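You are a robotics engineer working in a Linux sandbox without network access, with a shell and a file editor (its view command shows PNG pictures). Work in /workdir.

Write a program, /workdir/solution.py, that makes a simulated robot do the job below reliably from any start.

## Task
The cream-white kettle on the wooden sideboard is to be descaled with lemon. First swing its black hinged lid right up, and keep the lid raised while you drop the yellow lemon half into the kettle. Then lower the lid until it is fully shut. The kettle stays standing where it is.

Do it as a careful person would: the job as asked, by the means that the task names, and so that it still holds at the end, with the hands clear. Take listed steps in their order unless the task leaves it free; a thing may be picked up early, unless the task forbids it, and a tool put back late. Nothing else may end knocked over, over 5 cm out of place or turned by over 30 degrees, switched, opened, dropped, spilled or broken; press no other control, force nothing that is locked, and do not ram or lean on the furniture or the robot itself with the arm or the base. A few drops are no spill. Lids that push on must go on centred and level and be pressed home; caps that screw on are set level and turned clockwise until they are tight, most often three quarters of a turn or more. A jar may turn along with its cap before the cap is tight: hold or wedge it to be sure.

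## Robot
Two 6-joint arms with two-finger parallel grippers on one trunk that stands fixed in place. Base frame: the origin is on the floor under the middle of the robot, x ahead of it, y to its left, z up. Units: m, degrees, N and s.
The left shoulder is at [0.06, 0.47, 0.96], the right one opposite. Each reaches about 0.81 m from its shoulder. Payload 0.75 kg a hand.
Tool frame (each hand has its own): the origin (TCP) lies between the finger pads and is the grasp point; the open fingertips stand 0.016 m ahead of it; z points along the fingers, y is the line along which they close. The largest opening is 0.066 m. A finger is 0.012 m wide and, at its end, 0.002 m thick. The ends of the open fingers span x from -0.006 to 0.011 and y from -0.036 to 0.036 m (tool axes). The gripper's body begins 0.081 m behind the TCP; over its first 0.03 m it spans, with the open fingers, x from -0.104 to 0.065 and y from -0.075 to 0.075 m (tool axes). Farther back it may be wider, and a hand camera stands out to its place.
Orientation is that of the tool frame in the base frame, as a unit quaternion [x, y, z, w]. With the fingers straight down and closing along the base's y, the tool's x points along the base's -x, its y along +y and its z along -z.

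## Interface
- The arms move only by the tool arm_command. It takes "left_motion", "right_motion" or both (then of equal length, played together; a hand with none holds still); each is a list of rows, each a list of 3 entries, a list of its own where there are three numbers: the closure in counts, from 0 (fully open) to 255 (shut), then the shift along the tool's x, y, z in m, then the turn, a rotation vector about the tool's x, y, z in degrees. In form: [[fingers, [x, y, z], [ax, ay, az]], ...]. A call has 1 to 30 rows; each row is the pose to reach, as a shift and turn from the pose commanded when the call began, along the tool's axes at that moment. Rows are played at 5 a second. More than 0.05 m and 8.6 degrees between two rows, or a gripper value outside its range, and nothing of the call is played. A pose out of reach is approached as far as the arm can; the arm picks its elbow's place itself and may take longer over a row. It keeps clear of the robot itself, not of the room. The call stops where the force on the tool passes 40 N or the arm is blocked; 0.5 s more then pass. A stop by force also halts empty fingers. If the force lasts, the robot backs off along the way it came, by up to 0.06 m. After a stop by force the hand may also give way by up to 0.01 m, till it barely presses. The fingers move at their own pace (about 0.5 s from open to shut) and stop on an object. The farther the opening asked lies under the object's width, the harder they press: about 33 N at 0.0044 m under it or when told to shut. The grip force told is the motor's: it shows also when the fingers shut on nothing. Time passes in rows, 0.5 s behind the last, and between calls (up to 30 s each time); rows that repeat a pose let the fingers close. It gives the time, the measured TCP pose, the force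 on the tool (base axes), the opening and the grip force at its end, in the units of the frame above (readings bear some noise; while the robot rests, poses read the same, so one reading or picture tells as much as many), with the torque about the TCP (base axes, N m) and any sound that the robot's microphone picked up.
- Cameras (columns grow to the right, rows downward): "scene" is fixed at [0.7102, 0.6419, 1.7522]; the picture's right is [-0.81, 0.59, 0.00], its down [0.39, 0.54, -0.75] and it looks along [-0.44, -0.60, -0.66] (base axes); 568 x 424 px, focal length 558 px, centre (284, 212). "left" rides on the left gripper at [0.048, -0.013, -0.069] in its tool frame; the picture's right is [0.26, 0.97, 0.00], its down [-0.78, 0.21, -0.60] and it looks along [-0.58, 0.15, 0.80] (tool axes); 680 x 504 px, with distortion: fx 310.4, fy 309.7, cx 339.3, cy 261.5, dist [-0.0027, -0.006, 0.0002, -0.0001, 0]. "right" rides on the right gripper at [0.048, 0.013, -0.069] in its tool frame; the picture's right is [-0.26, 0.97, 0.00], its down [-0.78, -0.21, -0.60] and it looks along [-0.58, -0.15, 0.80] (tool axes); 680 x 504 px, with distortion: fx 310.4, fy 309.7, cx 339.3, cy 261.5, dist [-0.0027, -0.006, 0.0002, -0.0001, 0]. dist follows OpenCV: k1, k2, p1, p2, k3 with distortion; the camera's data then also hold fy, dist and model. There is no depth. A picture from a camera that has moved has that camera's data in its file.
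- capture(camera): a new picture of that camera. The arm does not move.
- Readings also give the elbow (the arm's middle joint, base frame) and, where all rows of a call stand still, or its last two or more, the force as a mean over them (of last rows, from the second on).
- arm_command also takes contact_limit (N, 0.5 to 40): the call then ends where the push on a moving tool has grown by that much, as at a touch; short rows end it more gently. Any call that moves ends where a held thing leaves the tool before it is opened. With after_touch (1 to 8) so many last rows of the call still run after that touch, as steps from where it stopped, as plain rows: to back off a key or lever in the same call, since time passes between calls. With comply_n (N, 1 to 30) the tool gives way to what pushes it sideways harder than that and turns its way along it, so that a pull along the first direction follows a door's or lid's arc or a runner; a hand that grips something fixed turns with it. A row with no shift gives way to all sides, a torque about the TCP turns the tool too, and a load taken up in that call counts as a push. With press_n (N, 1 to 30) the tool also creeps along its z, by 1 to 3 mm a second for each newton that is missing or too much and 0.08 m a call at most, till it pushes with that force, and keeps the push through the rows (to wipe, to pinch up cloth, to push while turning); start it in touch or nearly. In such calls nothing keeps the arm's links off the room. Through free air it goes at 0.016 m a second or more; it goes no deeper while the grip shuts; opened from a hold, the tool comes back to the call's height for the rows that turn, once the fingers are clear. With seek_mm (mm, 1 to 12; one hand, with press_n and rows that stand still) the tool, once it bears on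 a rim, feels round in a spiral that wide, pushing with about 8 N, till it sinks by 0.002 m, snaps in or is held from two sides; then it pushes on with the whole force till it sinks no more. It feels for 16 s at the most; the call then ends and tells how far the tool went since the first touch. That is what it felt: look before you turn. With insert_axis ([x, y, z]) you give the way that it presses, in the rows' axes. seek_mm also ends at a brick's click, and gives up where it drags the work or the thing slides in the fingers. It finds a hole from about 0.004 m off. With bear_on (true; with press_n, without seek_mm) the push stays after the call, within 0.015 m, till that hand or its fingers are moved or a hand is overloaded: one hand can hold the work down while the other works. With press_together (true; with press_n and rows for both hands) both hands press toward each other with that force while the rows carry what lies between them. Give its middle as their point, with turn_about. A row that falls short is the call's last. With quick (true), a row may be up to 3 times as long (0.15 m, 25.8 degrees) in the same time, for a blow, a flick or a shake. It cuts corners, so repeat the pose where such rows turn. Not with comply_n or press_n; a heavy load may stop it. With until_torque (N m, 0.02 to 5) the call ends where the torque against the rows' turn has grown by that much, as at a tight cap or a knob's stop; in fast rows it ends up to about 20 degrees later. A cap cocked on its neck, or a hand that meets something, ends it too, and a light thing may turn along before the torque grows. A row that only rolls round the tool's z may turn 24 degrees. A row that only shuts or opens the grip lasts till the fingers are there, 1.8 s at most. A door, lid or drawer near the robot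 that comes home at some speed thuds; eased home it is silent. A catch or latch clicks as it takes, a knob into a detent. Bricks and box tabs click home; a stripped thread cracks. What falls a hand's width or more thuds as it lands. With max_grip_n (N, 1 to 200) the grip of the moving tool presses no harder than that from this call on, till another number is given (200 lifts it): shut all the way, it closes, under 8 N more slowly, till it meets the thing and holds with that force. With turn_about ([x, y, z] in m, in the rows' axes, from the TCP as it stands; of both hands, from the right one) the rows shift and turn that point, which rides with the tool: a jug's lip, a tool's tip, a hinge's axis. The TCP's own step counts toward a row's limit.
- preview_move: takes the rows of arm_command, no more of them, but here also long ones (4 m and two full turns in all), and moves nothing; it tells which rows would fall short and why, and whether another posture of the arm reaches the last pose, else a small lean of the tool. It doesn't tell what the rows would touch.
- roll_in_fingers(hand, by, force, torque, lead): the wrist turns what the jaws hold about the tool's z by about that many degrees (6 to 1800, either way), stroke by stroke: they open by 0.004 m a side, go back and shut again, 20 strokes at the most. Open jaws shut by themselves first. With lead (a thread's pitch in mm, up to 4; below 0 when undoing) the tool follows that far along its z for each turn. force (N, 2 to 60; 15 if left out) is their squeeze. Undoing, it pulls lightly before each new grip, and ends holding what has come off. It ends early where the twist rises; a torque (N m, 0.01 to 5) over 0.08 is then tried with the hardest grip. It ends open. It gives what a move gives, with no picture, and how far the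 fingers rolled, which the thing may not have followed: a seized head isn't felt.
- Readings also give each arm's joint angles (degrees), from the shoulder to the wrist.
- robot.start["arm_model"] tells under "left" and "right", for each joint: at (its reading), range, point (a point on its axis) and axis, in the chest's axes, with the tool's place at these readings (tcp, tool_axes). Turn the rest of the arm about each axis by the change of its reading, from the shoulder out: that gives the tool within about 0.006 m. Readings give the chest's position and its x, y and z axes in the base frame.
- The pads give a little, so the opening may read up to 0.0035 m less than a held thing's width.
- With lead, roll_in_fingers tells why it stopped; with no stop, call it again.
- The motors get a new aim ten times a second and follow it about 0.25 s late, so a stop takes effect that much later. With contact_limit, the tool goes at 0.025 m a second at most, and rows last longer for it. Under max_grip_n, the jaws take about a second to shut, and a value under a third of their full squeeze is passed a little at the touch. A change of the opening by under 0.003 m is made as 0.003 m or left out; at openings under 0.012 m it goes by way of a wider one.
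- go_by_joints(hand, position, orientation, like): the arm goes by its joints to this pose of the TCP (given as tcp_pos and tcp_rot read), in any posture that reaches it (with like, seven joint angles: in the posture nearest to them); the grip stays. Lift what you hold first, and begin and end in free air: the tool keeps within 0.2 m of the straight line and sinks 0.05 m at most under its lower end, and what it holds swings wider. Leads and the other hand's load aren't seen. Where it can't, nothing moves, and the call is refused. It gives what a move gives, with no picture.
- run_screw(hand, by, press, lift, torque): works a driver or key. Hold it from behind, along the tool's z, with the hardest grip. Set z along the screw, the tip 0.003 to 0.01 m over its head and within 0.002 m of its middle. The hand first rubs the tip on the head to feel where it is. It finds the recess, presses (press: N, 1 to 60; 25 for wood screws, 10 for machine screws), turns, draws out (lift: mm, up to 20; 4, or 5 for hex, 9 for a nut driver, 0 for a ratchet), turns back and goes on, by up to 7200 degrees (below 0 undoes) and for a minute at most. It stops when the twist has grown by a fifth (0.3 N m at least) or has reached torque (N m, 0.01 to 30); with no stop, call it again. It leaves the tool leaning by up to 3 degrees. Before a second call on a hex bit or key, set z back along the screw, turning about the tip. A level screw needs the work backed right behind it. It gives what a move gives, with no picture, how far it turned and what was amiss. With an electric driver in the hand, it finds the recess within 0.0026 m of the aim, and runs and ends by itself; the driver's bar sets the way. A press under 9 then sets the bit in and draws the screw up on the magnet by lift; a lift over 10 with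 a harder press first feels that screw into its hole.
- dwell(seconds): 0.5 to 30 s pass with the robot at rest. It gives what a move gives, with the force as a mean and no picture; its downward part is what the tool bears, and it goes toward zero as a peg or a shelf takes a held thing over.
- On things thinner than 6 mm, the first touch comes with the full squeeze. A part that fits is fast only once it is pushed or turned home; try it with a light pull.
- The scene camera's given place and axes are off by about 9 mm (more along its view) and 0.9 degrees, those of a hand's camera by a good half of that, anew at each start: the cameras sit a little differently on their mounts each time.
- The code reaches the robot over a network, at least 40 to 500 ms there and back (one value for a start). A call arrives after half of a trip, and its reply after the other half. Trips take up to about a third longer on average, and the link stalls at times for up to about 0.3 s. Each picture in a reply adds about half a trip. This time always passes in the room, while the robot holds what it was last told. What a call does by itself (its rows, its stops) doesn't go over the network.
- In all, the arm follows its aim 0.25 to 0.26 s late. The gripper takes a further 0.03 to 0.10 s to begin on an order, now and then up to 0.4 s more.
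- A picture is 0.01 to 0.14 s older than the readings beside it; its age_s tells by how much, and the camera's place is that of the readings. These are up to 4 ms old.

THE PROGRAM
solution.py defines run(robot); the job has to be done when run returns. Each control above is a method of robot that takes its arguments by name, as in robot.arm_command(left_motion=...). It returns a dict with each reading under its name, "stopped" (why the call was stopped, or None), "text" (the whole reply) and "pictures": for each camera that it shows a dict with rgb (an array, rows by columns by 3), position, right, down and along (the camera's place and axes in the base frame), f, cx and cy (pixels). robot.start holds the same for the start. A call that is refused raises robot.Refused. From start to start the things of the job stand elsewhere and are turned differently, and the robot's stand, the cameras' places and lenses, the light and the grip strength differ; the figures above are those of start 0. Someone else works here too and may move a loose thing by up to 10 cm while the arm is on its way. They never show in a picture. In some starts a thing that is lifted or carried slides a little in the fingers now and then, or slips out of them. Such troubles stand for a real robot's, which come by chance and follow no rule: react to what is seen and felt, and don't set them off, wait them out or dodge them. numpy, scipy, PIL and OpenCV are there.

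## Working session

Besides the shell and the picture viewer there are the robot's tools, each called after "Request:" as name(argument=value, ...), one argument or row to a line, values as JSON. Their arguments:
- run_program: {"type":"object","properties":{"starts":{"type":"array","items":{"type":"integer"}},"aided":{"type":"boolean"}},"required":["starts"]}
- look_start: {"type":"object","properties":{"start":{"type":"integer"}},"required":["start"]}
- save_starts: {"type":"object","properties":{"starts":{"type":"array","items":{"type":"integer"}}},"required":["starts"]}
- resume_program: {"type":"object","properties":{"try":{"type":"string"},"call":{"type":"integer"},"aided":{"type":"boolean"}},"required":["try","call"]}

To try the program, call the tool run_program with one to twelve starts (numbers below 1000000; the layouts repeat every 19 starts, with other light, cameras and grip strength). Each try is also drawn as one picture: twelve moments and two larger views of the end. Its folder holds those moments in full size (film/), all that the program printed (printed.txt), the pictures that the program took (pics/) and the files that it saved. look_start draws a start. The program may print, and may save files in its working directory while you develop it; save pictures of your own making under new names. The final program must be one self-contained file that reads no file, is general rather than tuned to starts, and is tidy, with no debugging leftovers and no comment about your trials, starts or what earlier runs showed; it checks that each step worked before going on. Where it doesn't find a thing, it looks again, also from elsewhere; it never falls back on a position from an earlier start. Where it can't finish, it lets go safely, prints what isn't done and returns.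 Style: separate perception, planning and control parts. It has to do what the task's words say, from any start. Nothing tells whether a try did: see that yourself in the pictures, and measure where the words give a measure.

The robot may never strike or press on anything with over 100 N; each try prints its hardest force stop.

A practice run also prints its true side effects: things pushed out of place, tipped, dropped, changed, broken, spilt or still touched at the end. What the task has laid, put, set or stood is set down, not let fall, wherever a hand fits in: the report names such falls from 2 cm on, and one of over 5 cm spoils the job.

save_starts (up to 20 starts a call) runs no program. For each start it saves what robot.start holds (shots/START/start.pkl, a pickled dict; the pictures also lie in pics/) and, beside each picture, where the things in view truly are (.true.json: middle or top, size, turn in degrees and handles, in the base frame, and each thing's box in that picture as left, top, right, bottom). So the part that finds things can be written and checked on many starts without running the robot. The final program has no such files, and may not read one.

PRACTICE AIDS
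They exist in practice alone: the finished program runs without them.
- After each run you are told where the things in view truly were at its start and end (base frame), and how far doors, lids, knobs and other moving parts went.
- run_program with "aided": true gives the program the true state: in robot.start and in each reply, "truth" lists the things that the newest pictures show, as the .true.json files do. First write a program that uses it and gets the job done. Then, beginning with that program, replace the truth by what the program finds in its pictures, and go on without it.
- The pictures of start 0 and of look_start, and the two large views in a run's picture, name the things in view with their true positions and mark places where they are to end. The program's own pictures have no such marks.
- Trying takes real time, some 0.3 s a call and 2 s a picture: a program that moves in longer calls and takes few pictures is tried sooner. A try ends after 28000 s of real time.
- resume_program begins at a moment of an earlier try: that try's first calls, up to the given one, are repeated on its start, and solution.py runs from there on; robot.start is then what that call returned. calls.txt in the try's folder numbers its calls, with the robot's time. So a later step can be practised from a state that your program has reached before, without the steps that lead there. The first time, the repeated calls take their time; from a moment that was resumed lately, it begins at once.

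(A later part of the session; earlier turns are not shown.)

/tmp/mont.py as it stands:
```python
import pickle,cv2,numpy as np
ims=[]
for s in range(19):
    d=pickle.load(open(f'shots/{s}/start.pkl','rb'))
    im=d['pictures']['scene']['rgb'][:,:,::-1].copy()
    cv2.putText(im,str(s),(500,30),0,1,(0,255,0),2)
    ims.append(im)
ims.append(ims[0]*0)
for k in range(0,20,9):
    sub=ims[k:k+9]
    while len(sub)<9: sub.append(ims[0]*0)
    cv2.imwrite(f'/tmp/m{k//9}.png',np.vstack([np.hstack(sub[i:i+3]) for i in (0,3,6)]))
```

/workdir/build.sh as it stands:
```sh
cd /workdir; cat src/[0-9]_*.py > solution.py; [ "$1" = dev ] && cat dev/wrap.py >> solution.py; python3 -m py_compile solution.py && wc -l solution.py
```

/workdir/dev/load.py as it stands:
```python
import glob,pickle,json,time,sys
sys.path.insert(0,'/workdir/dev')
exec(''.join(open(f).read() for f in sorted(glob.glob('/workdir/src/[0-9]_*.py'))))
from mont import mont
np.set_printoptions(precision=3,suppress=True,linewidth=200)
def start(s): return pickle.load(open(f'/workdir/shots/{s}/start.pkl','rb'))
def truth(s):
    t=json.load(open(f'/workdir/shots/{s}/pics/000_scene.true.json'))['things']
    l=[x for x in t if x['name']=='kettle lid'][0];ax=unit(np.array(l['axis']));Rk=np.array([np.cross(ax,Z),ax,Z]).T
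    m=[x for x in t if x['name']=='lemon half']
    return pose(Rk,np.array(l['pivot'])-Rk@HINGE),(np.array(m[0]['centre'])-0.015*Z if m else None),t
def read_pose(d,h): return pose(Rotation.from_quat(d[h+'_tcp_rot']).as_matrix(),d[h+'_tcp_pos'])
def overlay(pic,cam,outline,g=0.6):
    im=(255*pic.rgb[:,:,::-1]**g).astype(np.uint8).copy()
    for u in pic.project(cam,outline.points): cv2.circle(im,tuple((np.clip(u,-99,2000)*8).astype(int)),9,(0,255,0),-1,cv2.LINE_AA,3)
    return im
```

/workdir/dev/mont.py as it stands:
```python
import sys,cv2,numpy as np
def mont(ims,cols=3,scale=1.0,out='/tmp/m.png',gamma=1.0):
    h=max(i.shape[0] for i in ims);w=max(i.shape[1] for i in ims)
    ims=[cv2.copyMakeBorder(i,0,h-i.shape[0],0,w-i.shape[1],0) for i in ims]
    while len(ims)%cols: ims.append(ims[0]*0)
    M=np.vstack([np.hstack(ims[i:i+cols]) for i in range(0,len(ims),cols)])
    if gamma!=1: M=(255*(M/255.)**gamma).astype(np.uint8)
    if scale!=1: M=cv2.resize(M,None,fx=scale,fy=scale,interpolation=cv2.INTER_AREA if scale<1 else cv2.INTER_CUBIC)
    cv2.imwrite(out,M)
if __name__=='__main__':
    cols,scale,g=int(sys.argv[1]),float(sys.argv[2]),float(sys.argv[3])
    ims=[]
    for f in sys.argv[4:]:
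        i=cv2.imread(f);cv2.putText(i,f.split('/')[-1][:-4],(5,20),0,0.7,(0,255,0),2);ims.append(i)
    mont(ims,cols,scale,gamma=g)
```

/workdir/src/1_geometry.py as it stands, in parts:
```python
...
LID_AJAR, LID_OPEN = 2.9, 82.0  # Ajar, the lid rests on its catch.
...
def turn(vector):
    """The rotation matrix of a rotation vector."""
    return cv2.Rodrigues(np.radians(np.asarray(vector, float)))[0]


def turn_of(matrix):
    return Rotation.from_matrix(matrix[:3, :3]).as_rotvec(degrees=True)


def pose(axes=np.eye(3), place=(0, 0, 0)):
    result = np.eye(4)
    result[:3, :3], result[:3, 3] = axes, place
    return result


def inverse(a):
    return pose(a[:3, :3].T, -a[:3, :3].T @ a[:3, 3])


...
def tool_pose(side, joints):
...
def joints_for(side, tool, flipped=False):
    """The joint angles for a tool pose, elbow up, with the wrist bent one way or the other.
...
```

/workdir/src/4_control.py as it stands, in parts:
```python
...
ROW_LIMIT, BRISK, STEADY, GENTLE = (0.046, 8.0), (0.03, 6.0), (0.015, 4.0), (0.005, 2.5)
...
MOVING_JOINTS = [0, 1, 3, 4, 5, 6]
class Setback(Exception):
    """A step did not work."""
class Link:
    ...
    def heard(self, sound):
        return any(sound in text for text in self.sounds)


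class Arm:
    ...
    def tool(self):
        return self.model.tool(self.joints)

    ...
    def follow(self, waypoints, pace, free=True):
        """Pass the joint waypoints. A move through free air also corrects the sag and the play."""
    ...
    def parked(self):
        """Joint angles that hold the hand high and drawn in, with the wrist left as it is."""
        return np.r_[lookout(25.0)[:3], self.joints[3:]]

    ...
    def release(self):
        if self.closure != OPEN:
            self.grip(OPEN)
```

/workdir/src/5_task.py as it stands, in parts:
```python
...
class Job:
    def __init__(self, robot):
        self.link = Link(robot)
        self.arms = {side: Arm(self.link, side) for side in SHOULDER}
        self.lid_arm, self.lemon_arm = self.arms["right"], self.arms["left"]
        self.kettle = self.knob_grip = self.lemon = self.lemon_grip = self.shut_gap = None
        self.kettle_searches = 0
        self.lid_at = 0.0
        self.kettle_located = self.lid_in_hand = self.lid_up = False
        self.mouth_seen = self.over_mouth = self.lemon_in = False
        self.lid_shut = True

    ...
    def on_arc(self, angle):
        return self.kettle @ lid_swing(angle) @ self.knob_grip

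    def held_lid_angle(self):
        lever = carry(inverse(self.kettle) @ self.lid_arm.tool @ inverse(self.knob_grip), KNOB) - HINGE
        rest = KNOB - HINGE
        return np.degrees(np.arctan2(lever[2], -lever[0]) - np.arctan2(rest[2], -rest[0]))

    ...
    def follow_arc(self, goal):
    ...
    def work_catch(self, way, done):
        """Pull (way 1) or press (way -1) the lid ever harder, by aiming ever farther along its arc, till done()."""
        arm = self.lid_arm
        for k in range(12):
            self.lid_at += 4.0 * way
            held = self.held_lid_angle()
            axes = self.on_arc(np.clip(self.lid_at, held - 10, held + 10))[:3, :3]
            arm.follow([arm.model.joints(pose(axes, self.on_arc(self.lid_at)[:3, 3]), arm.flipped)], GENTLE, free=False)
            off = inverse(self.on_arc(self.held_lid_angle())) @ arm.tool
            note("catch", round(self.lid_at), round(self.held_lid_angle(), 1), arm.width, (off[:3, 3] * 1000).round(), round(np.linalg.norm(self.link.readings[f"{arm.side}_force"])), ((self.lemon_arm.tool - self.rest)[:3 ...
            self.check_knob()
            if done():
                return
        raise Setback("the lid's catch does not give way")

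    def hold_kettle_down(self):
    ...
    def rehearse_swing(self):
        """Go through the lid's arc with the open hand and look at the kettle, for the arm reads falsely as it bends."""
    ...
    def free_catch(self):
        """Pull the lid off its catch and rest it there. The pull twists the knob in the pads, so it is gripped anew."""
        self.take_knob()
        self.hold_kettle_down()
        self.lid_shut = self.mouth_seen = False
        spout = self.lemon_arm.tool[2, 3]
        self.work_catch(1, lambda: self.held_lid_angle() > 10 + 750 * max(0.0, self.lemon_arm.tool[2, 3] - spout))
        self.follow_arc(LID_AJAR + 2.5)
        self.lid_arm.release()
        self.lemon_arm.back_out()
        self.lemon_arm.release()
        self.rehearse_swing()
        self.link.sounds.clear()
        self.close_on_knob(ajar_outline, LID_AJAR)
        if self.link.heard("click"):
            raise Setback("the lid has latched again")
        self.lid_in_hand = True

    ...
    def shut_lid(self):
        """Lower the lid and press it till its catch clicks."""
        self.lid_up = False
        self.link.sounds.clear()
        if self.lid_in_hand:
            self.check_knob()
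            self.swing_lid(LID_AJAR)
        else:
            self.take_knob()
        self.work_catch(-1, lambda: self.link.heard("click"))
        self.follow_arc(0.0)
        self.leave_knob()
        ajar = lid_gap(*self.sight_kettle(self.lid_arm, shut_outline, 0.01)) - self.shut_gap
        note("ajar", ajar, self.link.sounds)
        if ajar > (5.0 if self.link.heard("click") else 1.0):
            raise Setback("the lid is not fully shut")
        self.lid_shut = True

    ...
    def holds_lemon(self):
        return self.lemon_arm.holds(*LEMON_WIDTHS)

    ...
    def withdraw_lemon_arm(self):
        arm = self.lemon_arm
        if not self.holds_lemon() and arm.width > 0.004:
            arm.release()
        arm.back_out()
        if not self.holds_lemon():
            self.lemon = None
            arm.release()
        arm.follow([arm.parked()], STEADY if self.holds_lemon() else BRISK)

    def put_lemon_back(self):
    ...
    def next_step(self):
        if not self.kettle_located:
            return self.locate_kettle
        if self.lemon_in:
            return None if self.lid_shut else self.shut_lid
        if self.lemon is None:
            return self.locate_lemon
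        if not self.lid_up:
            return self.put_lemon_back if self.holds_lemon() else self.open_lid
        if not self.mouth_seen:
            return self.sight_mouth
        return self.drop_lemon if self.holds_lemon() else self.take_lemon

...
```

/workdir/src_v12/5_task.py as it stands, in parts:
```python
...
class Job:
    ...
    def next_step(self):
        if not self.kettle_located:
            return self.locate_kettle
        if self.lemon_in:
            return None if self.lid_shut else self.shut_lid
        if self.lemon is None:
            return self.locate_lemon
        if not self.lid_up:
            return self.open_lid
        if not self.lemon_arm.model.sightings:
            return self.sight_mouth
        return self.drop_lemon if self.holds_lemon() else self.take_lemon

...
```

View /workdir/runs/016_start19/film.png

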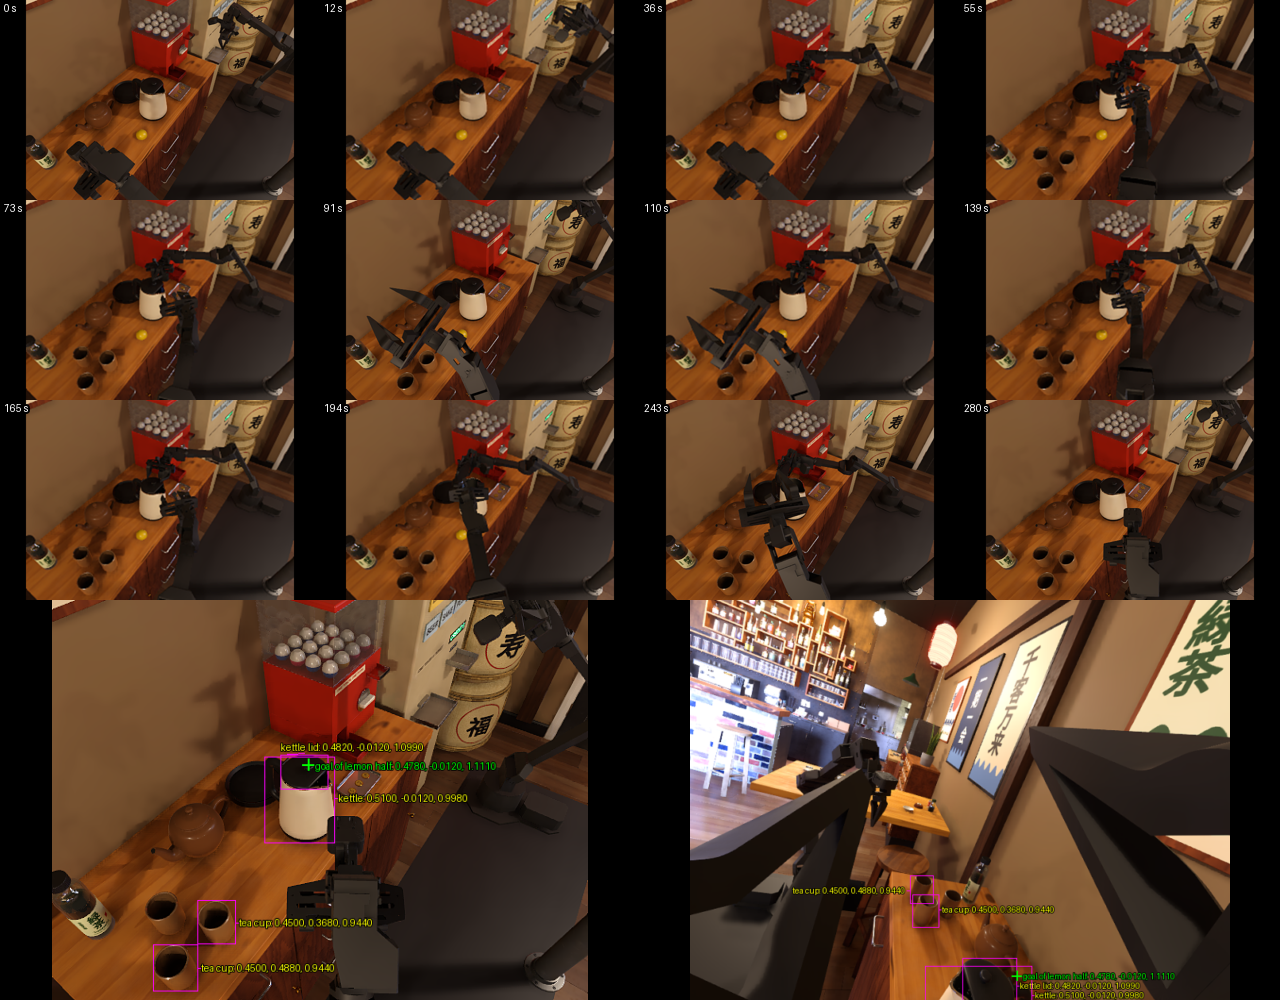

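```bash
cd /workdir; python3 - <<'E'
p='src/5_task.py';s=open(p).read()
s=s.replace('''by aiming ever farther along its arc, till done()."""
        arm = self.lid_arm
        for k in range(12):
            self.lid_at += 4.0 * way
            held = self.held_lid_angle()
            axes = self.on_arc(np.clip(self.lid_at, held - 10, held + 10))[:3, :3]
''','''by aiming ever farther along its arc. Tells if done() came."""
        arm = self.lid_arm
        for _ in range(11):
            self.lid_at += 4.0 * way
            axes = self.on_arc(self.held_lid_angle())[:3, :3]
''')
s=s.replace('''            if done():
                return
        raise Setback("the lid's catch does not give way")
''','''            if done():
                return True
        return False
''')
s=s.replace('''        self.work_catch(1, lambda: self.held_lid_angle() > 10 + 750 * max(0.0, self.lemon_arm.tool[2, 3] - spout))
        self.follow_arc(LID_AJAR + 2.5)
        self.lid_arm.release()
''','''        freed = self.work_catch(1, lambda: self.held_lid_angle() > 10 + 750 * max(0.0, self.lemon_arm.tool[2, 3] - spout))
        self.link.sounds.clear()
        self.follow_arc(LID_AJAR + 2.5)
        self.lid_arm.release()
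        if not freed:
            raise Setback("the lid does not come off its catch")
''')
s=s.replace('''        self.rehearse_swing()
        self.link.sounds.clear()
''','''        self.rehearse_swing()
''')
s=s.replace('''        self.lid_up = False
        self.link.sounds.clear()
        if self.lid_in_hand:''','''        self.lid_up = False
        if self.lid_in_hand:''')
s=s.replace('''        self.work_catch(-1, lambda: self.link.heard("click"))
        self.follow_arc(0.0)
''','''        clicked = self.work_catch(-1, lambda: self.link.heard("click"))
        self.follow_arc(self.held_lid_angle() - 1)
''')
s=s.replace('''        if ajar > (5.0 if self.link.heard("click") else 1.0):
''','''        if ajar > (0.8 if clicked else 0.5) * LID_AJAR:
            self.link.sounds.clear()
''')
s=s.replace('''            self.lemon = None
            arm.release()
        arm.follow([arm.parked()], STEADY if self.holds_lemon() else BRISK)
''','''            self.lemon = None
            arm.release()
            arm.follow([arm.parked()], BRISK)
''')
s=s.replace('''        if not self.kettle_located:
            return self.locate_kettle
''','''        if self.holds_lemon() and not self.lid_up:
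            return self.put_lemon_back
        if not self.kettle_located:
            return self.locate_kettle
''')
s=s.replace('return self.put_lemon_back if self.holds_lemon() else self.open_lid','return self.open_lid')
open(p,'w').write(s)
E
sh build.sh dev; cat > dev/sm.py <<'E'
import sys,glob,re
for d in sorted(glob.glob(f'/workdir/runs/{sys.argv[1]}_*')):
    try: L=open(d+'/notes.txt').read().split('\n')
    except FileNotFoundError: continue
    g=lambda p:[l for l in L if l.startswith(p)]
    c=[l.split() for l in g('catch')]
    up=[f'{x[1]}:{x[2]}' for x in c if float(x[1])>0];dn=[x[1] for x in c if float(x[1])<0]
    sup=[(l.split()[2],l.split()[3]) for l in g('sight')]
    print(d.split('/')[-1],'grip',[' '.join(l.split()[1:3]) for l in g('grip')][-1:],'up',' '.join(up),'dn',dn[-1:],'minw',min([x[3] for x in c],default=0),'| sight min',min(sup,default=0),min([int(x[1]) for x in sup],default=0),'| spout',[l.split()[-1] for l in g('spout')],'ease',len(g('ease')),'| top',[l.split()[1:3] for l in g('lid') if float(l.split()[1])>70],'lem',[l.split()[-1] for l in g('lemon width')],g('dropped'),g('ajar'))
    for l in g('SETB'): print('    ',l)
E
```

```text
1509 solution.py
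```

Request:
run_program(
  starts=[19,2,4,5,6,8,9,11],
)

```text
start 19: the program ran to its end; ended at 255 s after 131 calls; force stops 0; side effects: none; picture: runs/017_start19/film.png
truly, at the start (base frame, m): kettle lid middle [0.483, -0.011, 1.099], turned to -0.0 degrees (shut 0.0, open 82.0); lemon half middle [0.433, 0.156, 0.915], turned -135.0 degrees; kettle middle [0.511, -0.012, 0.998], turned 0.0 degrees; tea cup middle [0.45, 0.488, 0.944], turned 0.0 degrees; tea cup middle [0.45, 0.368, 0.944], turned 5.0 degrees; capsule knob middle [0.56, -0.46, 1.02], turned to -0.0 degrees (shut 0.0, open 360.0); toy capsule middle [0.613, -0.451, 1.182], turned -1.0 degrees; toy capsule middle [0.612, -0.514, 1.182], turned 2.0 degrees; toy capsule middle [0.612, -0.39, 1.182], turned 0.0 degrees; beer ticket key middle [0.486, -0.755, 1.17], slid to -0.0 (shut 0.0, open 0.004); toy capsule middle [0.612, -0.327, 1.182], turned 7.0 degrees; tea cup middle [0.56, 0.418, 0.944], turned 0.0 degrees; brass token middle [0.43, -0.26, 0.905], turned -160.0 degrees; edamame ticket key middle [0.486, -0.755, 1.27], slid to -0.0 (shut 0.0, open 0.004); toy capsule middle [0.67, -0.45, 1.182], turned -3.0 degrees; toy capsule middle [0.671, -0.513, 1.182], turned 3.0 degrees
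truly, at the end (base frame, m): kettle lid middle [0.478, -0.006, 1.099], turned to -0.0 degrees (shut 0.0, open 82.0); kettle middle [0.506, -0.005, 0.998], turned 4.0 degrees; tea cup middle [0.45, 0.368, 0.944], turned 5.0 degrees; tea cup middle [0.45, 0.488, 0.944], turned 0.0 degrees
truly, parts that move: kettle lid turns from 0 (shut) to 82 (open) degrees: -0 at the start, -0 to 82 on the way, -0 at the end; capsule knob turns from 0 (shut) to 360 (open) degrees: -0 at the start, -0 to -0 on the way, -0 at the end; beer ticket key slides from 0 (shut) to 4 (open) mm: -0 at the start, -0 to -0 on the way, -0 at the end; edamame ticket key slides from 0 (shut) to 4 (open) mm: -0 at the start, -0 to -0 on the way, -0 at the end; candle drawer slides from 0 (shut) to 320 (open) mm: 0 at the start, 0 to 0 on the way, 0 at the end; kettle switch turns from 0 (shut) to 14 (open) degrees: -0 at the start, -0 to -0 on the way, 0 at the end; guest stick drawer slides from 0 (shut) to 320 (open) mm: 0 at the start, 0 to 0 on the way, 0 at the end
Setback: the right arm was stopped: stopped in row 20 (right hand): the held thing left the tool; the commanded pose is now the measured one.

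start 2: the program ran to its end; ended at 302 s after 155 calls; force stops 1, the hardest at 40 N; side effects: none; picture: runs/017_start2/film.png
truly, at the start (base frame, m): kettle lid middle [0.481, -0.073, 1.099], turned to -0.0 degrees (shut 0.0, open 82.0); lemon half middle [0.429, 0.116, 0.915], turned -45.0 degrees; kettle middle [0.482, -0.101, 0.998], turned -87.0 degrees; tea cup middle [0.45, 0.4, 0.944], turned 0.0 degrees; brass token middle [0.43, -0.41, 0.905], turned -160.0 degrees; brass token middle [0.43, -0.37, 0.905], turned 73.0 degrees; token tray middle [0.43, -0.37, 0.906], turned 0.0 degrees; toy capsule middle [0.612, -0.477, 1.182], turned 7.0 degrees; toy capsule middle [0.612, -0.54, 1.182], turned 0.0 degrees; capsule knob middle [0.56, -0.61, 1.02], turned to -0.0 degrees (shut 0.0, open 360.0); tea cup middle [0.45, 0.28, 0.944], turned 5.0 degrees; toy capsule middle [0.613, -0.601, 1.182], turned -1.0 degrees; tea cup middle [0.56, 0.33, 0.944], turned 0.0 degrees; toy capsule middle [0.672, -0.476, 1.182], turned -1.0 degrees; toy capsule middle [0.67, -0.54, 1.182], turned -4.0 degrees; green tea bottle cap middle [0.69, 0.37, 1.111], turned -90.0 degrees
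truly, at the end (base frame, m): kettle lid middle [0.481, -0.073, 1.099], turned to -0.0 degrees (shut 0.0, open 82.0); kettle middle [0.482, -0.101, 0.998], turned -87.0 degrees; tea cup middle [0.45, 0.28, 0.944], turned 5.0 degrees; tea cup middle [0.45, 0.4, 0.944], turned 0.0 degrees; toy capsule middle [0.612, -0.477, 1.182], turned 7.0 degrees; toy capsule middle [0.612, -0.54, 1.182], turned 0.0 degrees; toy capsule middle [0.613, -0.601, 1.182], turned -1.0 degrees
truly, parts that move: kettle lid turns from 0 (shut) to 82 (open) degrees: -0 at the start, -0 to 82 on the way, -0 at the end; capsule knob turns from 0 (shut) to 360 (open) degrees: -0 at the start, -0 to -0 on the way, -0 at the end; kettle switch turns from 0 (shut) to 14 (open) degrees: -0 at the start, -0 to -0 on the way, 0 at the end; guest stick drawer slides from 0 (shut) to 320 (open) mm: 0 at the start, 0 to 0 on the way, 0 at the end; candle drawer slides from 0 (shut) to 320 (open) mm: 0 at the start, 0 to 0 on the way, 0 at the end
Setback: the right arm was stopped: stopped in row 3 (right hand): the force on the tool passed its limit at 40 N (the readings are from after the stop); the commanded pose is now the measured one.

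start 4: the program ran to its end; ended at 239 s after 102 calls; force stops 0; side effects: none; picture: runs/017_start4/film.png
truly, at the start (base frame, m): kettle lid middle [0.433, -0.036, 1.099], turned to -0.0 degrees (shut 0.0, open 82.0); lemon half middle [0.343, 0.139, 0.915], turned -123.0 degrees; kettle middle [0.461, -0.037, 0.998], turned 0.0 degrees; tea cup middle [0.4, 0.463, 0.944], turned 0.0 degrees; capsule knob middle [0.51, -0.46, 1.02], turned to -0.0 degrees (shut 0.0, open 360.0); toy capsule middle [0.563, -0.451, 1.182], turned -1.0 degrees; toy capsule middle [0.562, -0.514, 1.182], turned 2.0 degrees; toy capsule middle [0.562, -0.39, 1.182], turned 0.0 degrees; tea cup middle [0.4, 0.343, 0.944], turned 5.0 degrees; toy capsule middle [0.562, -0.327, 1.182], turned 7.0 degrees; tea cup middle [0.51, 0.393, 0.944], turned 0.0 degrees; beer ticket key middle [0.436, -0.755, 1.17], slid to -0.0 (shut 0.0, open 0.004); toy capsule middle [0.62, -0.45, 1.182], turned -3.0 degrees; toy capsule middle [0.621, -0.513, 1.182], turned 3.0 degrees; toy capsule middle [0.62, -0.39, 1.182], turned -4.0 degrees; brass token middle [0.38, -0.26, 0.905], turned -160.0 degrees
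truly, at the end (base frame, m): kettle lid middle [0.43, -0.036, 1.099], turned to -0.0 degrees (shut 0.0, open 82.0); kettle middle [0.458, -0.035, 0.998], turned 4.0 degrees; tea cup middle [0.4, 0.343, 0.944], turned 5.0 degrees; tea cup middle [0.4, 0.463, 0.944], turned 0.0 degrees
truly, parts that move: kettle lid turns from 0 (shut) to 82 (open) degrees: -0 at the start, -0 to 82 on the way, -0 at the end; capsule knob turns from 0 (shut) to 360 (open) degrees: -0 at the start, -0 to -0 on the way, -0 at the end; beer ticket key slides from 0 (shut) to 4 (open) mm: -0 at the start, -0 to -0 on the way, -0 at the end; candle drawer slides from 0 (shut) to 320 (open) mm: 0 at the start, 0 to 0 on the way, 0 at the end; kettle switch turns from 0 (shut) to 14 (open) degrees: -0 at the start, -0 to -0 on the way, 0 at the end; guest stick drawer slides from 0 (shut) to 320 (open) mm: 0 at the start, 0 to 0 on the way, 0 at the end

start 5: the program ran to its end; ended at 567 s after 303 calls; force stops 4, the hardest at 40 N; side effects: none; picture: runs/017_start5/film.png
truly, at the start (base frame, m): kettle lid middle [0.436, 0.006, 1.099], turned to -0.0 degrees (shut 0.0, open 82.0); lemon half middle [0.39, 0.203, 0.915], turned 133.0 degrees; kettle middle [0.434, -0.022, 0.998], turned -94.0 degrees; tea cup middle [0.4, 0.521, 0.944], turned 0.0 degrees; tea cup middle [0.4, 0.401, 0.944], turned 5.0 degrees; capsule knob middle [0.51, -0.51, 1.02], turned to -0.0 degrees (shut 0.0, open 360.0); toy capsule middle [0.562, -0.44, 1.182], turned 0.0 degrees; toy capsule middle [0.563, -0.501, 1.182], turned -1.0 degrees; toy capsule middle [0.562, -0.377, 1.182], turned 7.0 degrees; toy capsule middle [0.562, -0.564, 1.182], turned 2.0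 degrees; tea cup middle [0.51, 0.451, 0.944], turned 0.0 degrees; brass token middle [0.38, -0.31, 0.905], turned -160.0 degrees; toy capsule middle [0.62, -0.5, 1.182], turned -3.0 degrees; toy capsule middle [0.62, -0.44, 1.182], turned -4.0 degrees; brass token middle [0.38, -0.27, 0.905], turned 73.0 degrees; token tray middle [0.38, -0.27, 0.906], turned 0.0 degrees
truly, at the end (base frame, m): kettle lid middle [0.441, 0.0, 1.099], turned to -0.0 degrees (shut 0.0, open 82.0); kettle middle [0.436, -0.027, 0.998], turned -100.0 degrees; ramen ticket key middle [0.436, -0.805, 1.37], slid to -0.0 (shut 0.0, open 0.004); toy capsule middle [0.563, -0.501, 1.182], turned -1.0 degrees; edamame ticket key middle [0.436, -0.805, 1.27], slid to -0.0 (shut 0.0, open 0.004); toy capsule middle [0.562, -0.44, 1.182], turned 0.0 degrees; toy capsule middle [0.562, -0.564, 1.182], turned 2.0 degrees; toy capsule middle [0.562, -0.377, 1.182], turned 7.0 degrees; tea cup middle [0.4, 0.401, 0.944], turned 5.0 degrees; toy capsule middle [0.62, -0.5, 1.182], turned -3.0 degrees; toy capsule middle [0.62, -0.44, 1.182], turned -4.0 degrees; toy capsule middle [0.621, -0.563, 1.182], turned 3.0 degrees; toy capsule middle [0.622, -0.376, 1.182], turned -1.0 degrees
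truly, parts that move: kettle lid turns from 0 (shut) to 82 (open) degrees: -0 at the start, -0 to 82 on the way, -0 at the end; capsule knob turns from 0 (shut) to 360 (open) degrees: -0 at the start, -0 to -0 on the way, -0 at the end; kettle switch turns from 0 (shut) to 14 (open) degrees: -0 at the start, -0 to -0 on the way, 0 at the end; candle drawer slides from 0 (shut) to 320 (open) mm: 0 at the start, 0 to 0 on the way, 0 at the end; guest stick drawer slides from 0 (shut) to 320 (open) mm: 0 at the start, 0 to 0 on the way, 0 at the end; ramen ticket key slides from 0 (shut) to 4 (open) mm: -0 at the start, -0 to -0 on the way, -0 at the end; edamame ticket key slides from 0 (shut) to 4 (open) mm: -0 at the start, -0 to -0 on the way, -0 at the end; beer ticket key slides from 0 (shut) to 4 (open) mm: -0 at the start, -0 to -0 on the way, -0 at the end
Setback: the right arm was stopped: stopped in row 2 (right hand): the force on the tool passed its limit at 40 N (the readings are from after the stop); the commanded pose is now the measured one.
Setback: the right arm was stopped: stopped in row 3 (right hand): the force on the tool passed its limit at 40 N (the readings are from after the stop); the commanded pose is now the measured one.
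Setback: the right arm was stopped: stopped in row 3 (right hand): the force on the tool passed its limit at 40 N (the readings are from after the stop); the commanded pose is now the measured one.
Setback: the right arm was stopped: stopped in row 3 (right hand): the force on the tool passed its limit at 40 N (the readings are from after the stop); the commanded pose is now the measured one.

start 6: the program ran to its end; ended at 338 s after 163 calls; force stops 1, the hardest at 40 N; side effects: none; picture: runs/017_start6/film.png
truly, at the start (base frame, m): kettle lid middle [0.457, 0.004, 1.099], turned to -0.0 degrees (shut 0.0, open 82.0); lemon half middle [0.436, 0.308, 0.915], turned -28.0 degrees; kettle middle [0.456, -0.024, 0.998], turned -92.0 degrees; tea cup middle [0.4, 0.432, 0.944], turned 5.0 degrees; capsule knob middle [0.51, -0.46, 1.02], turned to -0.0 degrees (shut 0.0, open 360.0); tea cup middle [0.4, 0.552, 0.944], turned 0.0 degrees; toy capsule middle [0.563, -0.451, 1.182], turned -1.0 degrees; toy capsule middle [0.562, -0.514, 1.182], turned 2.0 degrees; toy capsule middle [0.562, -0.39, 1.182], turned 0.0 degrees; toy capsule middle [0.562, -0.327, 1.182], turned 7.0 degrees; tea cup middle [0.51, 0.482, 0.944], turned 0.0 degrees; beer ticket key middle [0.436, -0.755, 1.17], slid to -0.0 (shut 0.0, open 0.004); toy capsule middle [0.62, -0.45, 1.182], turned -3.0 degrees; toy capsule middle [0.62, -0.39, 1.182], turned -4.0 degrees; brass token middle [0.38, -0.26, 0.905], turned -160.0 degrees; green tea bottle cap middle [0.64, 0.52, 1.111], turned -90.0 degrees
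truly, at the end (base frame, m): kettle lid middle [0.459, 0.0, 1.099], turned to -0.0 degrees (shut 0.0, open 82.0); kettle middle [0.456, -0.028, 0.998], turned -95.0 degrees; ramen ticket key middle [0.436, -0.755, 1.37], slid to -0.0 (shut 0.0, open 0.004); toy capsule middle [0.562, -0.514, 1.182], turned 2.0 degrees; toy capsule middle [0.563, -0.451, 1.182], turned -1.0 degrees; tea cup middle [0.4, 0.432, 0.944], turned 5.0 degrees; toy capsule middle [0.562, -0.39, 1.182], turned 0.0 degrees; toy capsule middle [0.562, -0.327, 1.182], turned 7.0 degrees; toy capsule middle [0.621, -0.513, 1.182], turned 3.0 degrees; toy capsule middle [0.62, -0.45, 1.182], turned -3.0 degrees; toy capsule middle [0.62, -0.39, 1.182], turned -4.0 degrees
truly, parts that move: kettle lid turns from 0 (shut) to 82 (open) degrees: -0 at the start, -0 to 81.9 on the way, -0 at the end; capsule knob turns from 0 (shut) to 360 (open) degrees: -0 at the start, -0 to -0 on the way, -0 at the end; beer ticket key slides from 0 (shut) to 4 (open) mm: -0 at the start, -0 to -0 on the way, -0 at the end; kettle switch turns from 0 (shut) to 14 (open) degrees: -0 at the start, -0 to -0 on the way, 0 at the end; guest stick drawer slides from 0 (shut) to 320 (open) mm: 0 at the start, 0 to 0 on the way, 0 at the end; candle drawer slides from 0 (shut) to 320 (open) mm: 0 at the start, 0 to 0 on the way, 0 at the end; ramen ticket key slides from 0 (shut) to 4 (open) mm: -0 at the start, -0 to -0 on the way, -0 at the end
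Setback: the right arm was stopped: stopped in row 3 (right hand): the force on the tool passed its limit at 40 N (the readings are from after the stop); the commanded pose is now the measured one.

start 8: the program ran to its end; ended at 202 s after 96 calls; force stops 0; side effects: none; picture: runs/017_start8/film.png
truly, at the start (base frame, m): kettle lid middle [0.361, 0.021, 1.099], turned to -0.0 degrees (shut 0.0, open 82.0); lemon half middle [0.358, 0.229, 0.915], turned -157.0 degrees; kettle middle [0.389, 0.02, 0.998], turned 0.0 degrees; tea cup middle [0.328, 0.52, 0.944], turned 0.0 degrees; tea cup middle [0.328, 0.4, 0.944], turned 5.0 degrees; capsule knob middle [0.51, -0.46, 1.02], turned to -0.0 degrees (shut 0.0, open 360.0); tea cup middle [0.438, 0.45, 0.944], turned 0.0 degrees; toy capsule middle [0.563, -0.451, 1.182], turned -1.0 degrees; toy capsule middle [0.562, -0.514, 1.182], turned 2.0 degrees; toy capsule middle [0.562, -0.39, 1.182], turned 0.0 degrees; toy capsule middle [0.562, -0.327, 1.182], turned 7.0 degrees; beer ticket key middle [0.436, -0.755, 1.17], slid to -0.0 (shut 0.0, open 0.004); toy capsule middle [0.62, -0.45, 1.182], turned -3.0 degrees; toy capsule middle [0.621, -0.513, 1.182], turned 3.0 degrees; toy capsule middle [0.62, -0.39, 1.182], turned -4.0 degrees; brass token middle [0.38, -0.26, 0.905], turned -160.0 degrees
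truly, at the end (base frame, m): kettle lid middle [0.363, 0.02, 1.099], turned to -0.0 degrees (shut 0.0, open 82.0); kettle middle [0.391, 0.02, 0.998], turned 3.0 degrees; tea cup middle [0.328, 0.4, 0.944], turned 5.0 degrees; tea cup middle [0.328, 0.52, 0.944], turned 0.0 degrees; tea cup middle [0.438, 0.45, 0.944], turned 0.0 degrees; teapot lid middle [0.548, 0.246, 1.029], turned -90.0 degrees
truly, parts that move: kettle lid turns from 0 (shut) to 82 (open) degrees: -0 at the start, -0 to 82 on the way, -0 at the end; capsule knob turns from 0 (shut) to 360 (open) degrees: -0 at the start, -0 to -0 on the way, -0 at the end; beer ticket key slides from 0 (shut) to 4 (open) mm: -0 at the start, -0 to -0 on the way, -0 at the end; candle drawer slides from 0 (shut) to 320 (open) mm: 0 at the start, 0 to 0 on the way, 0 at the end; kettle switch turns from 0 (shut) to 14 (open) degrees: -0 at the start, -0 to -0 on the way, 0 at the end; guest stick drawer slides from 0 (shut) to 320 (open) mm: 0 at the start, 0 to 0 on the way, 0 at the end

start 9: the program ran to its end; ended at 239 s after 117 calls; force stops 0; side effects: none; picture: runs/017_start9/film.png
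truly, at the start (base frame, m): kettle lid middle [0.433, 0.062, 1.099], turned to -0.0 degrees (shut 0.0, open 82.0); lemon half middle [0.416, 0.22, 0.915], turned -143.0 degrees; kettle middle [0.461, 0.061, 0.998], turned 0.0 degrees; tea cup middle [0.4, 0.441, 0.944], turned 5.0 degrees; capsule knob middle [0.51, -0.46, 1.02], turned to -0.0 degrees (shut 0.0, open 360.0); tea cup middle [0.4, 0.561, 0.944], turned 0.0 degrees; toy capsule middle [0.563, -0.451, 1.182], turned -1.0 degrees; toy capsule middle [0.562, -0.514, 1.182], turned 2.0 degrees; toy capsule middle [0.562, -0.39, 1.182], turned 0.0 degrees; toy capsule middle [0.562, -0.327, 1.182], turned 7.0 degrees; tea cup middle [0.51, 0.491, 0.944], turned 0.0 degrees; beer ticket key middle [0.436, -0.755, 1.17], slid to -0.0 (shut 0.0, open 0.004); toy capsule middle [0.62, -0.45, 1.182], turned -3.0 degrees; toy capsule middle [0.621, -0.513, 1.182], turned 3.0 degrees; toy capsule middle [0.62, -0.39, 1.182], turned -4.0 degrees; edamame ticket key middle [0.436, -0.755, 1.27], slid to -0.0 (shut 0.0, open 0.004)
truly, at the end (base frame, m): kettle lid middle [0.428, 0.064, 1.099], turned to -0.0 degrees (shut 0.0, open 82.0); kettle middle [0.456, 0.065, 0.998], turned 4.0 degrees; tea cup middle [0.4, 0.441, 0.944], turned 5.0 degrees; tea cup middle [0.4, 0.561, 0.944], turned 0.0 degrees
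truly, parts that move: kettle lid turns from 0 (shut) to 82 (open) degrees: -0 at the start, -0 to 82 on the way, -0 at the end; capsule knob turns from 0 (shut) to 360 (open) degrees: -0 at the start, -0 to -0 on the way, -0 at the end; beer ticket key slides from 0 (shut) to 4 (open) mm: -0 at the start, -0 to -0 on the way, -0 at the end; edamame ticket key slides from 0 (shut) to 4 (open) mm: -0 at the start, -0 to -0 on the way, -0 at the end; candle drawer slides from 0 (shut) to 320 (open) mm: 0 at the start, 0 to 0 on the way, 0 at the end; kettle switch turns from 0 (shut) to 14 (open) degrees: -0 at the start, -0 to -0 on the way, 0 at the end; guest stick drawer slides from 0 (shut) to 320 (open) mm: 0 at the start, 0 to 0 on the way, 0 at the end
Setback: the lemon has moved.

start 11: the program ran to its end; ended at 290 s after 153 calls; force stops 1, the hardest at 40 N; side effects: none; picture: runs/017_start11/film.png
truly, at the start (base frame, m): kettle lid middle [0.499, -0.004, 1.099], turned to -0.0 degrees (shut 0.0, open 82.0); lemon half middle [0.439, 0.195, 0.915], turned -6.0 degrees; kettle middle [0.503, -0.032, 0.998], turned -81.0 degrees; tea cup middle [0.5, 0.401, 0.944], turned 0.0 degrees; brass token middle [0.48, -0.46, 0.905], turned -160.0 degrees; brass token middle [0.48, -0.42, 0.905], turned 73.0 degrees; token tray middle [0.48, -0.42, 0.906], turned 0.0 degrees; brass token middle [0.48, -0.38, 0.905], turned -92.0 degrees; tea cup middle [0.5, 0.281, 0.944], turned 5.0 degrees; toy capsule middle [0.662, -0.527, 1.182], turned 7.0 degrees; toy capsule middle [0.662, -0.59, 1.182], turned 0.0 degrees; capsule knob middle [0.61, -0.66, 1.02], turned to -0.0 degrees (shut 0.0, open 360.0); toy capsule middle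 [0.663, -0.651, 1.182], turned -1.0 degrees; tea cup middle [0.61, 0.331, 0.944], turned 0.0 degrees; toy capsule middle [0.722, -0.526, 1.182], turned -1.0 degrees; toy capsule middle [0.662, -0.714, 1.182], turned 2.0 degrees
truly, at the end (base frame, m): kettle lid middle [0.5, -0.006, 1.099], turned to -0.0 degrees (shut 0.0, open 82.0); kettle middle [0.503, -0.033, 0.998], turned -82.0 degrees
truly, parts that move: kettle lid turns from 0 (shut) to 82 (open) degrees: -0 at the start, -0 to 80.1 on the way, -0 at the end; capsule knob turns from 0 (shut) to 360 (open) degrees: -0 at the start, -0 to -0 on the way, -0 at the end; kettle switch turns from 0 (shut) to 14 (open) degrees: -0 at the start, -0 to -0 on the way, 0 at the end; candle drawer slides from 0 (shut) to 320 (open) mm: 0 at the start, 0 to 0 on the way, 0 at the end; guest stick drawer slides from 0 (shut) to 320 (open) mm: 0 at the start, 0 to 0 on the way, 0 at the end
Setback: the right arm was stopped: stopped in row 3 (right hand): the force on the tool passed its limit at 40 N (the readings are from after the stop); the commanded pose is now the measured one.
```

```bash
cd /workdir; python3 dev/sm.py 017; for s in 19 2 5 6 11 9; do echo == $s; grep -B4 -E '^SETB' runs/017_start$s/notes.txt | cut -c1-110; done
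```

```text
017_start11 grip ['90.0 12.0'] up 4:-1.0 8:-0.4 12:-0.4 16:-0.4 4:0.0 8:0.1 12:0.3 16:2.4 20:7.4 24:13.1 dn ['-17'] minw 0.022 | sight min ('0.64', '75') 41 | spout ['-2.9]', '1.2]'] ease 15 | top [['82.0', '80.4']] lem ['0.053', '0.053'] ["dropped ['thud']"] ["ajar 0.75 ['thud', 'click']"]
     SETBACK the right arm was stopped: stopped in row 3 (right hand): the force on
017_start19 grip ['104.0 6.0'] up 4:0.1 8:0.3 12:1.0 16:4.9 20:16.9 dn ['-4'] minw 0.022 | sight min ('0.61', '36') 31 | spout ['-1.4]'] ease 9 | top [['82.0', '81.0']] lem ['0.053', '0.053'] ["dropped ['thud']"] ["ajar 0.25 ['thud', 'click']"]
     SETBACK the right arm was stopped: stopped in row 20 (right hand): the held th
017_start2 grip ['90.0 12.0'] up 4:-1.9 8:-1.6 12:-1.2 16:-1.2 20:-1.3 24:-1.1 4:-0.0 8:0.4 12:1.7 16:7.4 20:14.0 dn ['-17'] minw 0.02 | sight min ('0.62', '39') 39 | spout ['0.2]', '-0.611]'] ease 15 | top [['82.0', '81.2']] lem ['0.053', '0.053'] ["dropped ['thud']"] ["ajar -0.25 ['thud', 'click']"]
     SETBACK the right arm was stopped: stopped in row 3 (right hand): the force on
017_start4 grip ['76.0 10.0'] up 4:-2.0 8:-1.1 12:8.4 16:16.4 dn ['-13'] minw 0.022 | sight min ('0.46', '41') 40 | spout ['-3.1]'] ease 7 | top [['82.0', '81.0']] lem ['0.054', '0.053'] ["dropped ['thud']"] ["ajar 0.75 ['thud', 'click']"]
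017_start5 grip ['106.0 12.0'] up 4:-0.3 8:-0.3 12:-0.4 16:-0.2 4:0.9 8:1.4 12:2.0 16:2.2 4:-0.9 8:-0.1 12:-0.7 16:-0.4 4:0.5 8:0.7 12:1.0 16:1.3 20:2.2 4:-1.7 8:-2.0 12:-1.1 16:5.2 20:11.9 dn ['-21'] minw 0.022 | sight min ('0.57', '38') 35 | spout ['-3.3]', '-3.1]', '-2.6]', '-5.0]', '-4.9]'] ease 29 | top [['82.0', '81.1']] lem ['0.053', '0.053'] ["dropped ['thud']"] ["ajar 0.5 ['thud', 'click']"]
     SETBACK the right arm was stopped: stopped in row 2 (right hand): the force on
     SETBACK the right arm was stopped: stopped in row 3 (right hand): the force on
     SETBACK the right arm was stopped: stopped in row 3 (right hand): the force on
     SETBACK the right arm was stopped: stopped in row 3 (right hand): the force on
017_start6 grip ['102.0 12.0'] up 4:-0.0 8:-0.2 12:0.1 4:-0.4 8:-0.2 12:-0.7 16:0.1 20:4.1 24:8.3 28:17.7 dn ['-21'] minw 0.022 | sight min ('0.65', '34') 34 | spout ['1.8]', '-1.9]'] ease 16 | top [['82.0', '82.3']] lem ['0.053', '0.053'] ["dropped ['thud']"] ["ajar -0.25 ['thud', 'click']"]
     SETBACK the right arm was stopped: stopped in row 3 (right hand): the force on
017_start8 grip ['90.0 12.0'] up 4:-0.3 8:-0.6 12:3.6 16:11.3 dn ['-5'] minw 0.021 | sight min ('0.56', '35') 35 | spout ['-1.7]'] ease 5 | top [['82.0', '83.2']] lem ['0.053', '0.053'] ["dropped ['thud']"] ["ajar 1.0 ['thud', 'click']"]
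017_start9 grip ['98.0 6.0'] up 4:-0.0 8:0.3 12:0.2 16:13.2 dn ['-21'] minw 0.022 | sight min ('0.54', '28') 28 | spout ['-6.0]'] ease 8 | top [['82.0', '82.9']] lem ['0.054', '0.052'] ["dropped ['thud']"] ["ajar -1.8 ['thud', 'click']"]
     SETBACK the lemon has moved
== 19
catch -25 2.4 0.023 [0.0, -4.0, -3.0] 39 
catch -29 2.3 0.023 [-0.0, -4.0, -4.0] 38 
catch -33 2.5 0.023 [-0.0, -4.0, -4.0] 26 
catch -37 1.2 0.022 [-0.0, -4.0, -3.0] 37 
SETBACK the right arm was stopped: stopped in row 20 (right hand): the held th
== 2
catch 12 -1.2 0.021 [0.0, 1.0, 1.0] 17 [1.0, -0.0, -0.0]
catch 16 -1.2 0.021 [0.0, 0.0, 1.0] 29 [0.0, 0.0, 1.0]
catch 20 -1.3 0.021 [0.0, 1.0, 1.0] 32 [-1.0, -1.0, 1.0]
catch 24 -1.1 0.021 [-0.0, 1.0, 0.0] 34 [-0.0, -1.0, 1.0]
SETBACK the right arm was stopped: stopped in row 3 (right hand): the force on
== 5
catch 4 -0.3 0.022 [-0.0, 1.0, 1.0] 10 [-0.0, 0.0, 1.0]
catch 8 -0.3 0.022 [0.0, -0.0, 0.0] 17 [-0.0, 0.0, 1.0]
catch 12 -0.4 0.022 [-0.0, 1.0, 1.0] 36 [-1.0, -1.0, 1.0]
catch 16 -0.2 0.022 [-0.0, 1.0, 0.0] 40 [-1.0, -1.0, 1.0]
SETBACK the right arm was stopped: stopped in row 2 (right hand): the force on
--
catch 4 0.9 0.022 [0.0, -0.0, 1.0] 31 [-1.0, -1.0, 1.0]
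catch 8 1.4 0.022 [0.0, 0.0, 1.0] 11 [-1.0, -1.0, 0.0]
catch 12 2.0 0.022 [0.0, 0.0, 1.0] 10 [-0.0, -1.0, 0.0]
catch 16 2.2 0.022 [-0.0, 1.0, 0.0] 37 [-0.0, -1.0, 1.0]
SETBACK the right arm was stopped: stopped in row 3 (right hand): the force on
--
catch 4 -0.9 0.022 [-0.0, 1.0, 0.0] 13 [-0.0, 0.0, -0.0]
catch 8 -0.1 0.022 [-0.0, 0.0, -0.0] 10 [-0.0, 0.0, 1.0]
catch 12 -0.7 0.022 [-0.0, 0.0, -0.0] 28 [-1.0, 0.0, -0.0]
catch 16 -0.4 0.022 [-0.0, 1.0, -1.0] 18 [-0.0, 0.0, 0.0]
SETBACK the right arm was stopped: stopped in row 3 (right hand): the force on
--
catch 8 0.7 0.022 [-0.0, -1.0, -1.0] 30 [-1.0, -1.0, 1.0]
catch 12 1.0 0.022 [-0.0, 0.0, -1.0] 31 [-1.0, -1.0, 2.0]
catch 16 1.3 0.022 [-1.0, 1.0, -2.0] 33 [-1.0, -2.0, 2.0]
catch 20 2.2 0.022 [-1.0, 1.0, -2.0] 36 [-2.0, -3.0, 2.0]
SETBACK the right arm was stopped: stopped in row 3 (right hand): the force on
== 6
spout [-0.4, 0.3, 1.8]
catch 4 -0.0 0.022 [0.0, 0.0, 1.0] 9 [-1.0, -1.0, -0.0]
catch 8 -0.2 0.022 [0.0, 0.0, 1.0] 24 [-0.0, -1.0, -0.0]
catch 12 0.1 0.022 [0.0, -0.0, 0.0] 23 [-1.0, -1.0, -1.0]
SETBACK the right arm was stopped: stopped in row 3 (right hand): the force on
== 11
catch 4 -1.0 0.022 [-0.0, 0.0, -0.0] 13 [-0.0, 0.0, -0.0]
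catch 8 -0.4 0.022 [-0.0, 0.0, -1.0] 11 [-0.0, 0.0, -0.0]
catch 12 -0.4 0.022 [-0.0, 1.0, -0.0] 14 [-0.0, 0.0, 0.0]
catch 16 -0.4 0.022 [-0.0, 0.0, -1.0] 16 [0.0, 0.0, 0.0]
SETBACK the right arm was stopped: stopped in row 3 (right hand): the force on
== 9
lid 82.0 82.9 0.022 [-0.1, 0.9, 0.5] [0.2, -0.3, -0.8] 6
sight left 0.73 93 [-5.8, -6.7, 9.7] 0.856
lemons [0.435, 0.23, 0.891, 0.973]
lemons [0.533, 0.247, 0.906, 0.869]
SETBACK the lemon has moved
```

```bash
cd /workdir/dev; cat > kp.py <<'E'
from load import *
def jac(side,j):
    T=tool_pose(side,j);J=[]
    for k in range(6):
        d=np.zeros(6);d[k]=0.01;T2=tool_pose(side,j+d)
        J.append(np.r_[T2[:3,3]-T[:3,3],np.radians(T[:3,:3]@turn_of(inverse(T)@T2))]/np.radians(0.01))
    return np.array(J).T
for f in sorted(glob.glob('/workdir/runs/01[57]_*/log.pkl')):
    log=pickle.load(open(f,'rb'));D=[];Tq=[];G=[]
    cmd={h:read_pose(log[0][2],h) for h in ('left','right')}
    for i,(n,kw,r) in enumerate(log):
        if n=='go_by_joints': cmd[kw['hand']]=pose(Rotation.from_quat(kw['orientation']).as_matrix(),kw['position'])
        if n!='arm_command': continue
        h='left' if 'left_motion' in kw else 'right'
        row=kw[h+'_motion'][-1];cmd[h]=cmd[h]@pose(turn(row[2]),row[1])
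        if r['stopped']:
            if h=='right': break
            cmd[h]=read_pose(r,h);continue
        j=np.array(r[h+'_joint angles'])[MOVING_JOINTS]
        if h!='right' or j[2]<45 or abs(j[4])<25: continue
        c=joints_for(h,cmd[h],j[4]<0);J=jac(h,j)
        D.append(c-j);Tq.append(-J.T@np.r_[r[h+'_force'],r[h+'_ft_torque']]);G.append(J[2])
    D,Tq,G=map(np.array,(D,Tq,G));out=[]
    for k in range(6):
        A=np.c_[D[:,k],np.ones(len(D))];x=np.linalg.lstsq(A,Tq[:,k],rcond=None)[0]
        out.append('%.2f(r%.2f f%.2f)'%(x[0],np.corrcoef(D[:,k],Tq[:,k])[0,1],np.median(np.abs(Tq[:,k]-np.mean(Tq[:,k])))))
    print(f.split('/')[-2],len(D),*out)
E
python3 kp.py
```

```text
015_start1 35 5.19(r0.75 f1.44) 2.57(r0.84 f2.42) 6.29(r0.97 f3.23) 0.77(r0.39 f0.70) -2.26(r-0.33 f0.85) 0.18(r0.81 f0.07)
017_start11 20 2.82(r0.44 f0.90) 2.65(r0.94 f4.09) 4.60(r0.78 f2.55) 0.61(r0.31 f0.75) -0.07(r-0.01 f0.72) 0.04(r0.21 f0.06)
017_start19 37 8.68(r0.66 f4.49) 3.23(r0.92 f2.60) 4.72(r0.92 f3.64) 1.73(r0.88 f1.54) 1.85(r0.14 f4.08) 0.24(r0.83 f0.10)
017_start2 22 7.57(r0.79 f1.56) 2.69(r0.97 f3.87) 4.97(r0.91 f1.89) -0.51(r-0.26 f0.54) 2.06(r0.39 f1.19) 0.14(r0.72 f0.09)
017_start4 39 3.93(r0.47 f1.24) 2.32(r0.83 f2.07) 5.72(r0.92 f2.99) 0.64(r0.38 f0.61) -1.92(r-0.36 f1.14) 0.15(r0.55 f0.09)
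017_start5 14 14.14(r0.58 f2.00) 2.16(r0.92 f2.96) 5.85(r0.88 f2.39) -1.35(r-0.23 f0.57) 4.46(r0.38 f2.60) 0.18(r0.87 f0.10)
017_start6 19 8.49(r0.54 f2.57) 2.29(r0.95 f3.10) 2.54(r0.44 f1.81) 0.98(r0.40 f0.51) -2.19(r-0.26 f2.23) 0.15(r0.71 f0.09)
017_start8 40 4.26(r0.51 f2.41) 2.05(r0.86 f2.12) 5.72(r0.93 f3.38) 0.73(r0.31 f0.89) -2.54(r-0.30 f2.14) 0.13(r0.52 f0.08)
017_start9 46 5.76(r0.51 f3.68) 2.58(r0.90 f2.44) 4.21(r0.89 f1.91) 1.42(r0.65 f0.97) -4.59(r-0.37 f3.04) 0.20(r0.79 f0.08)
```

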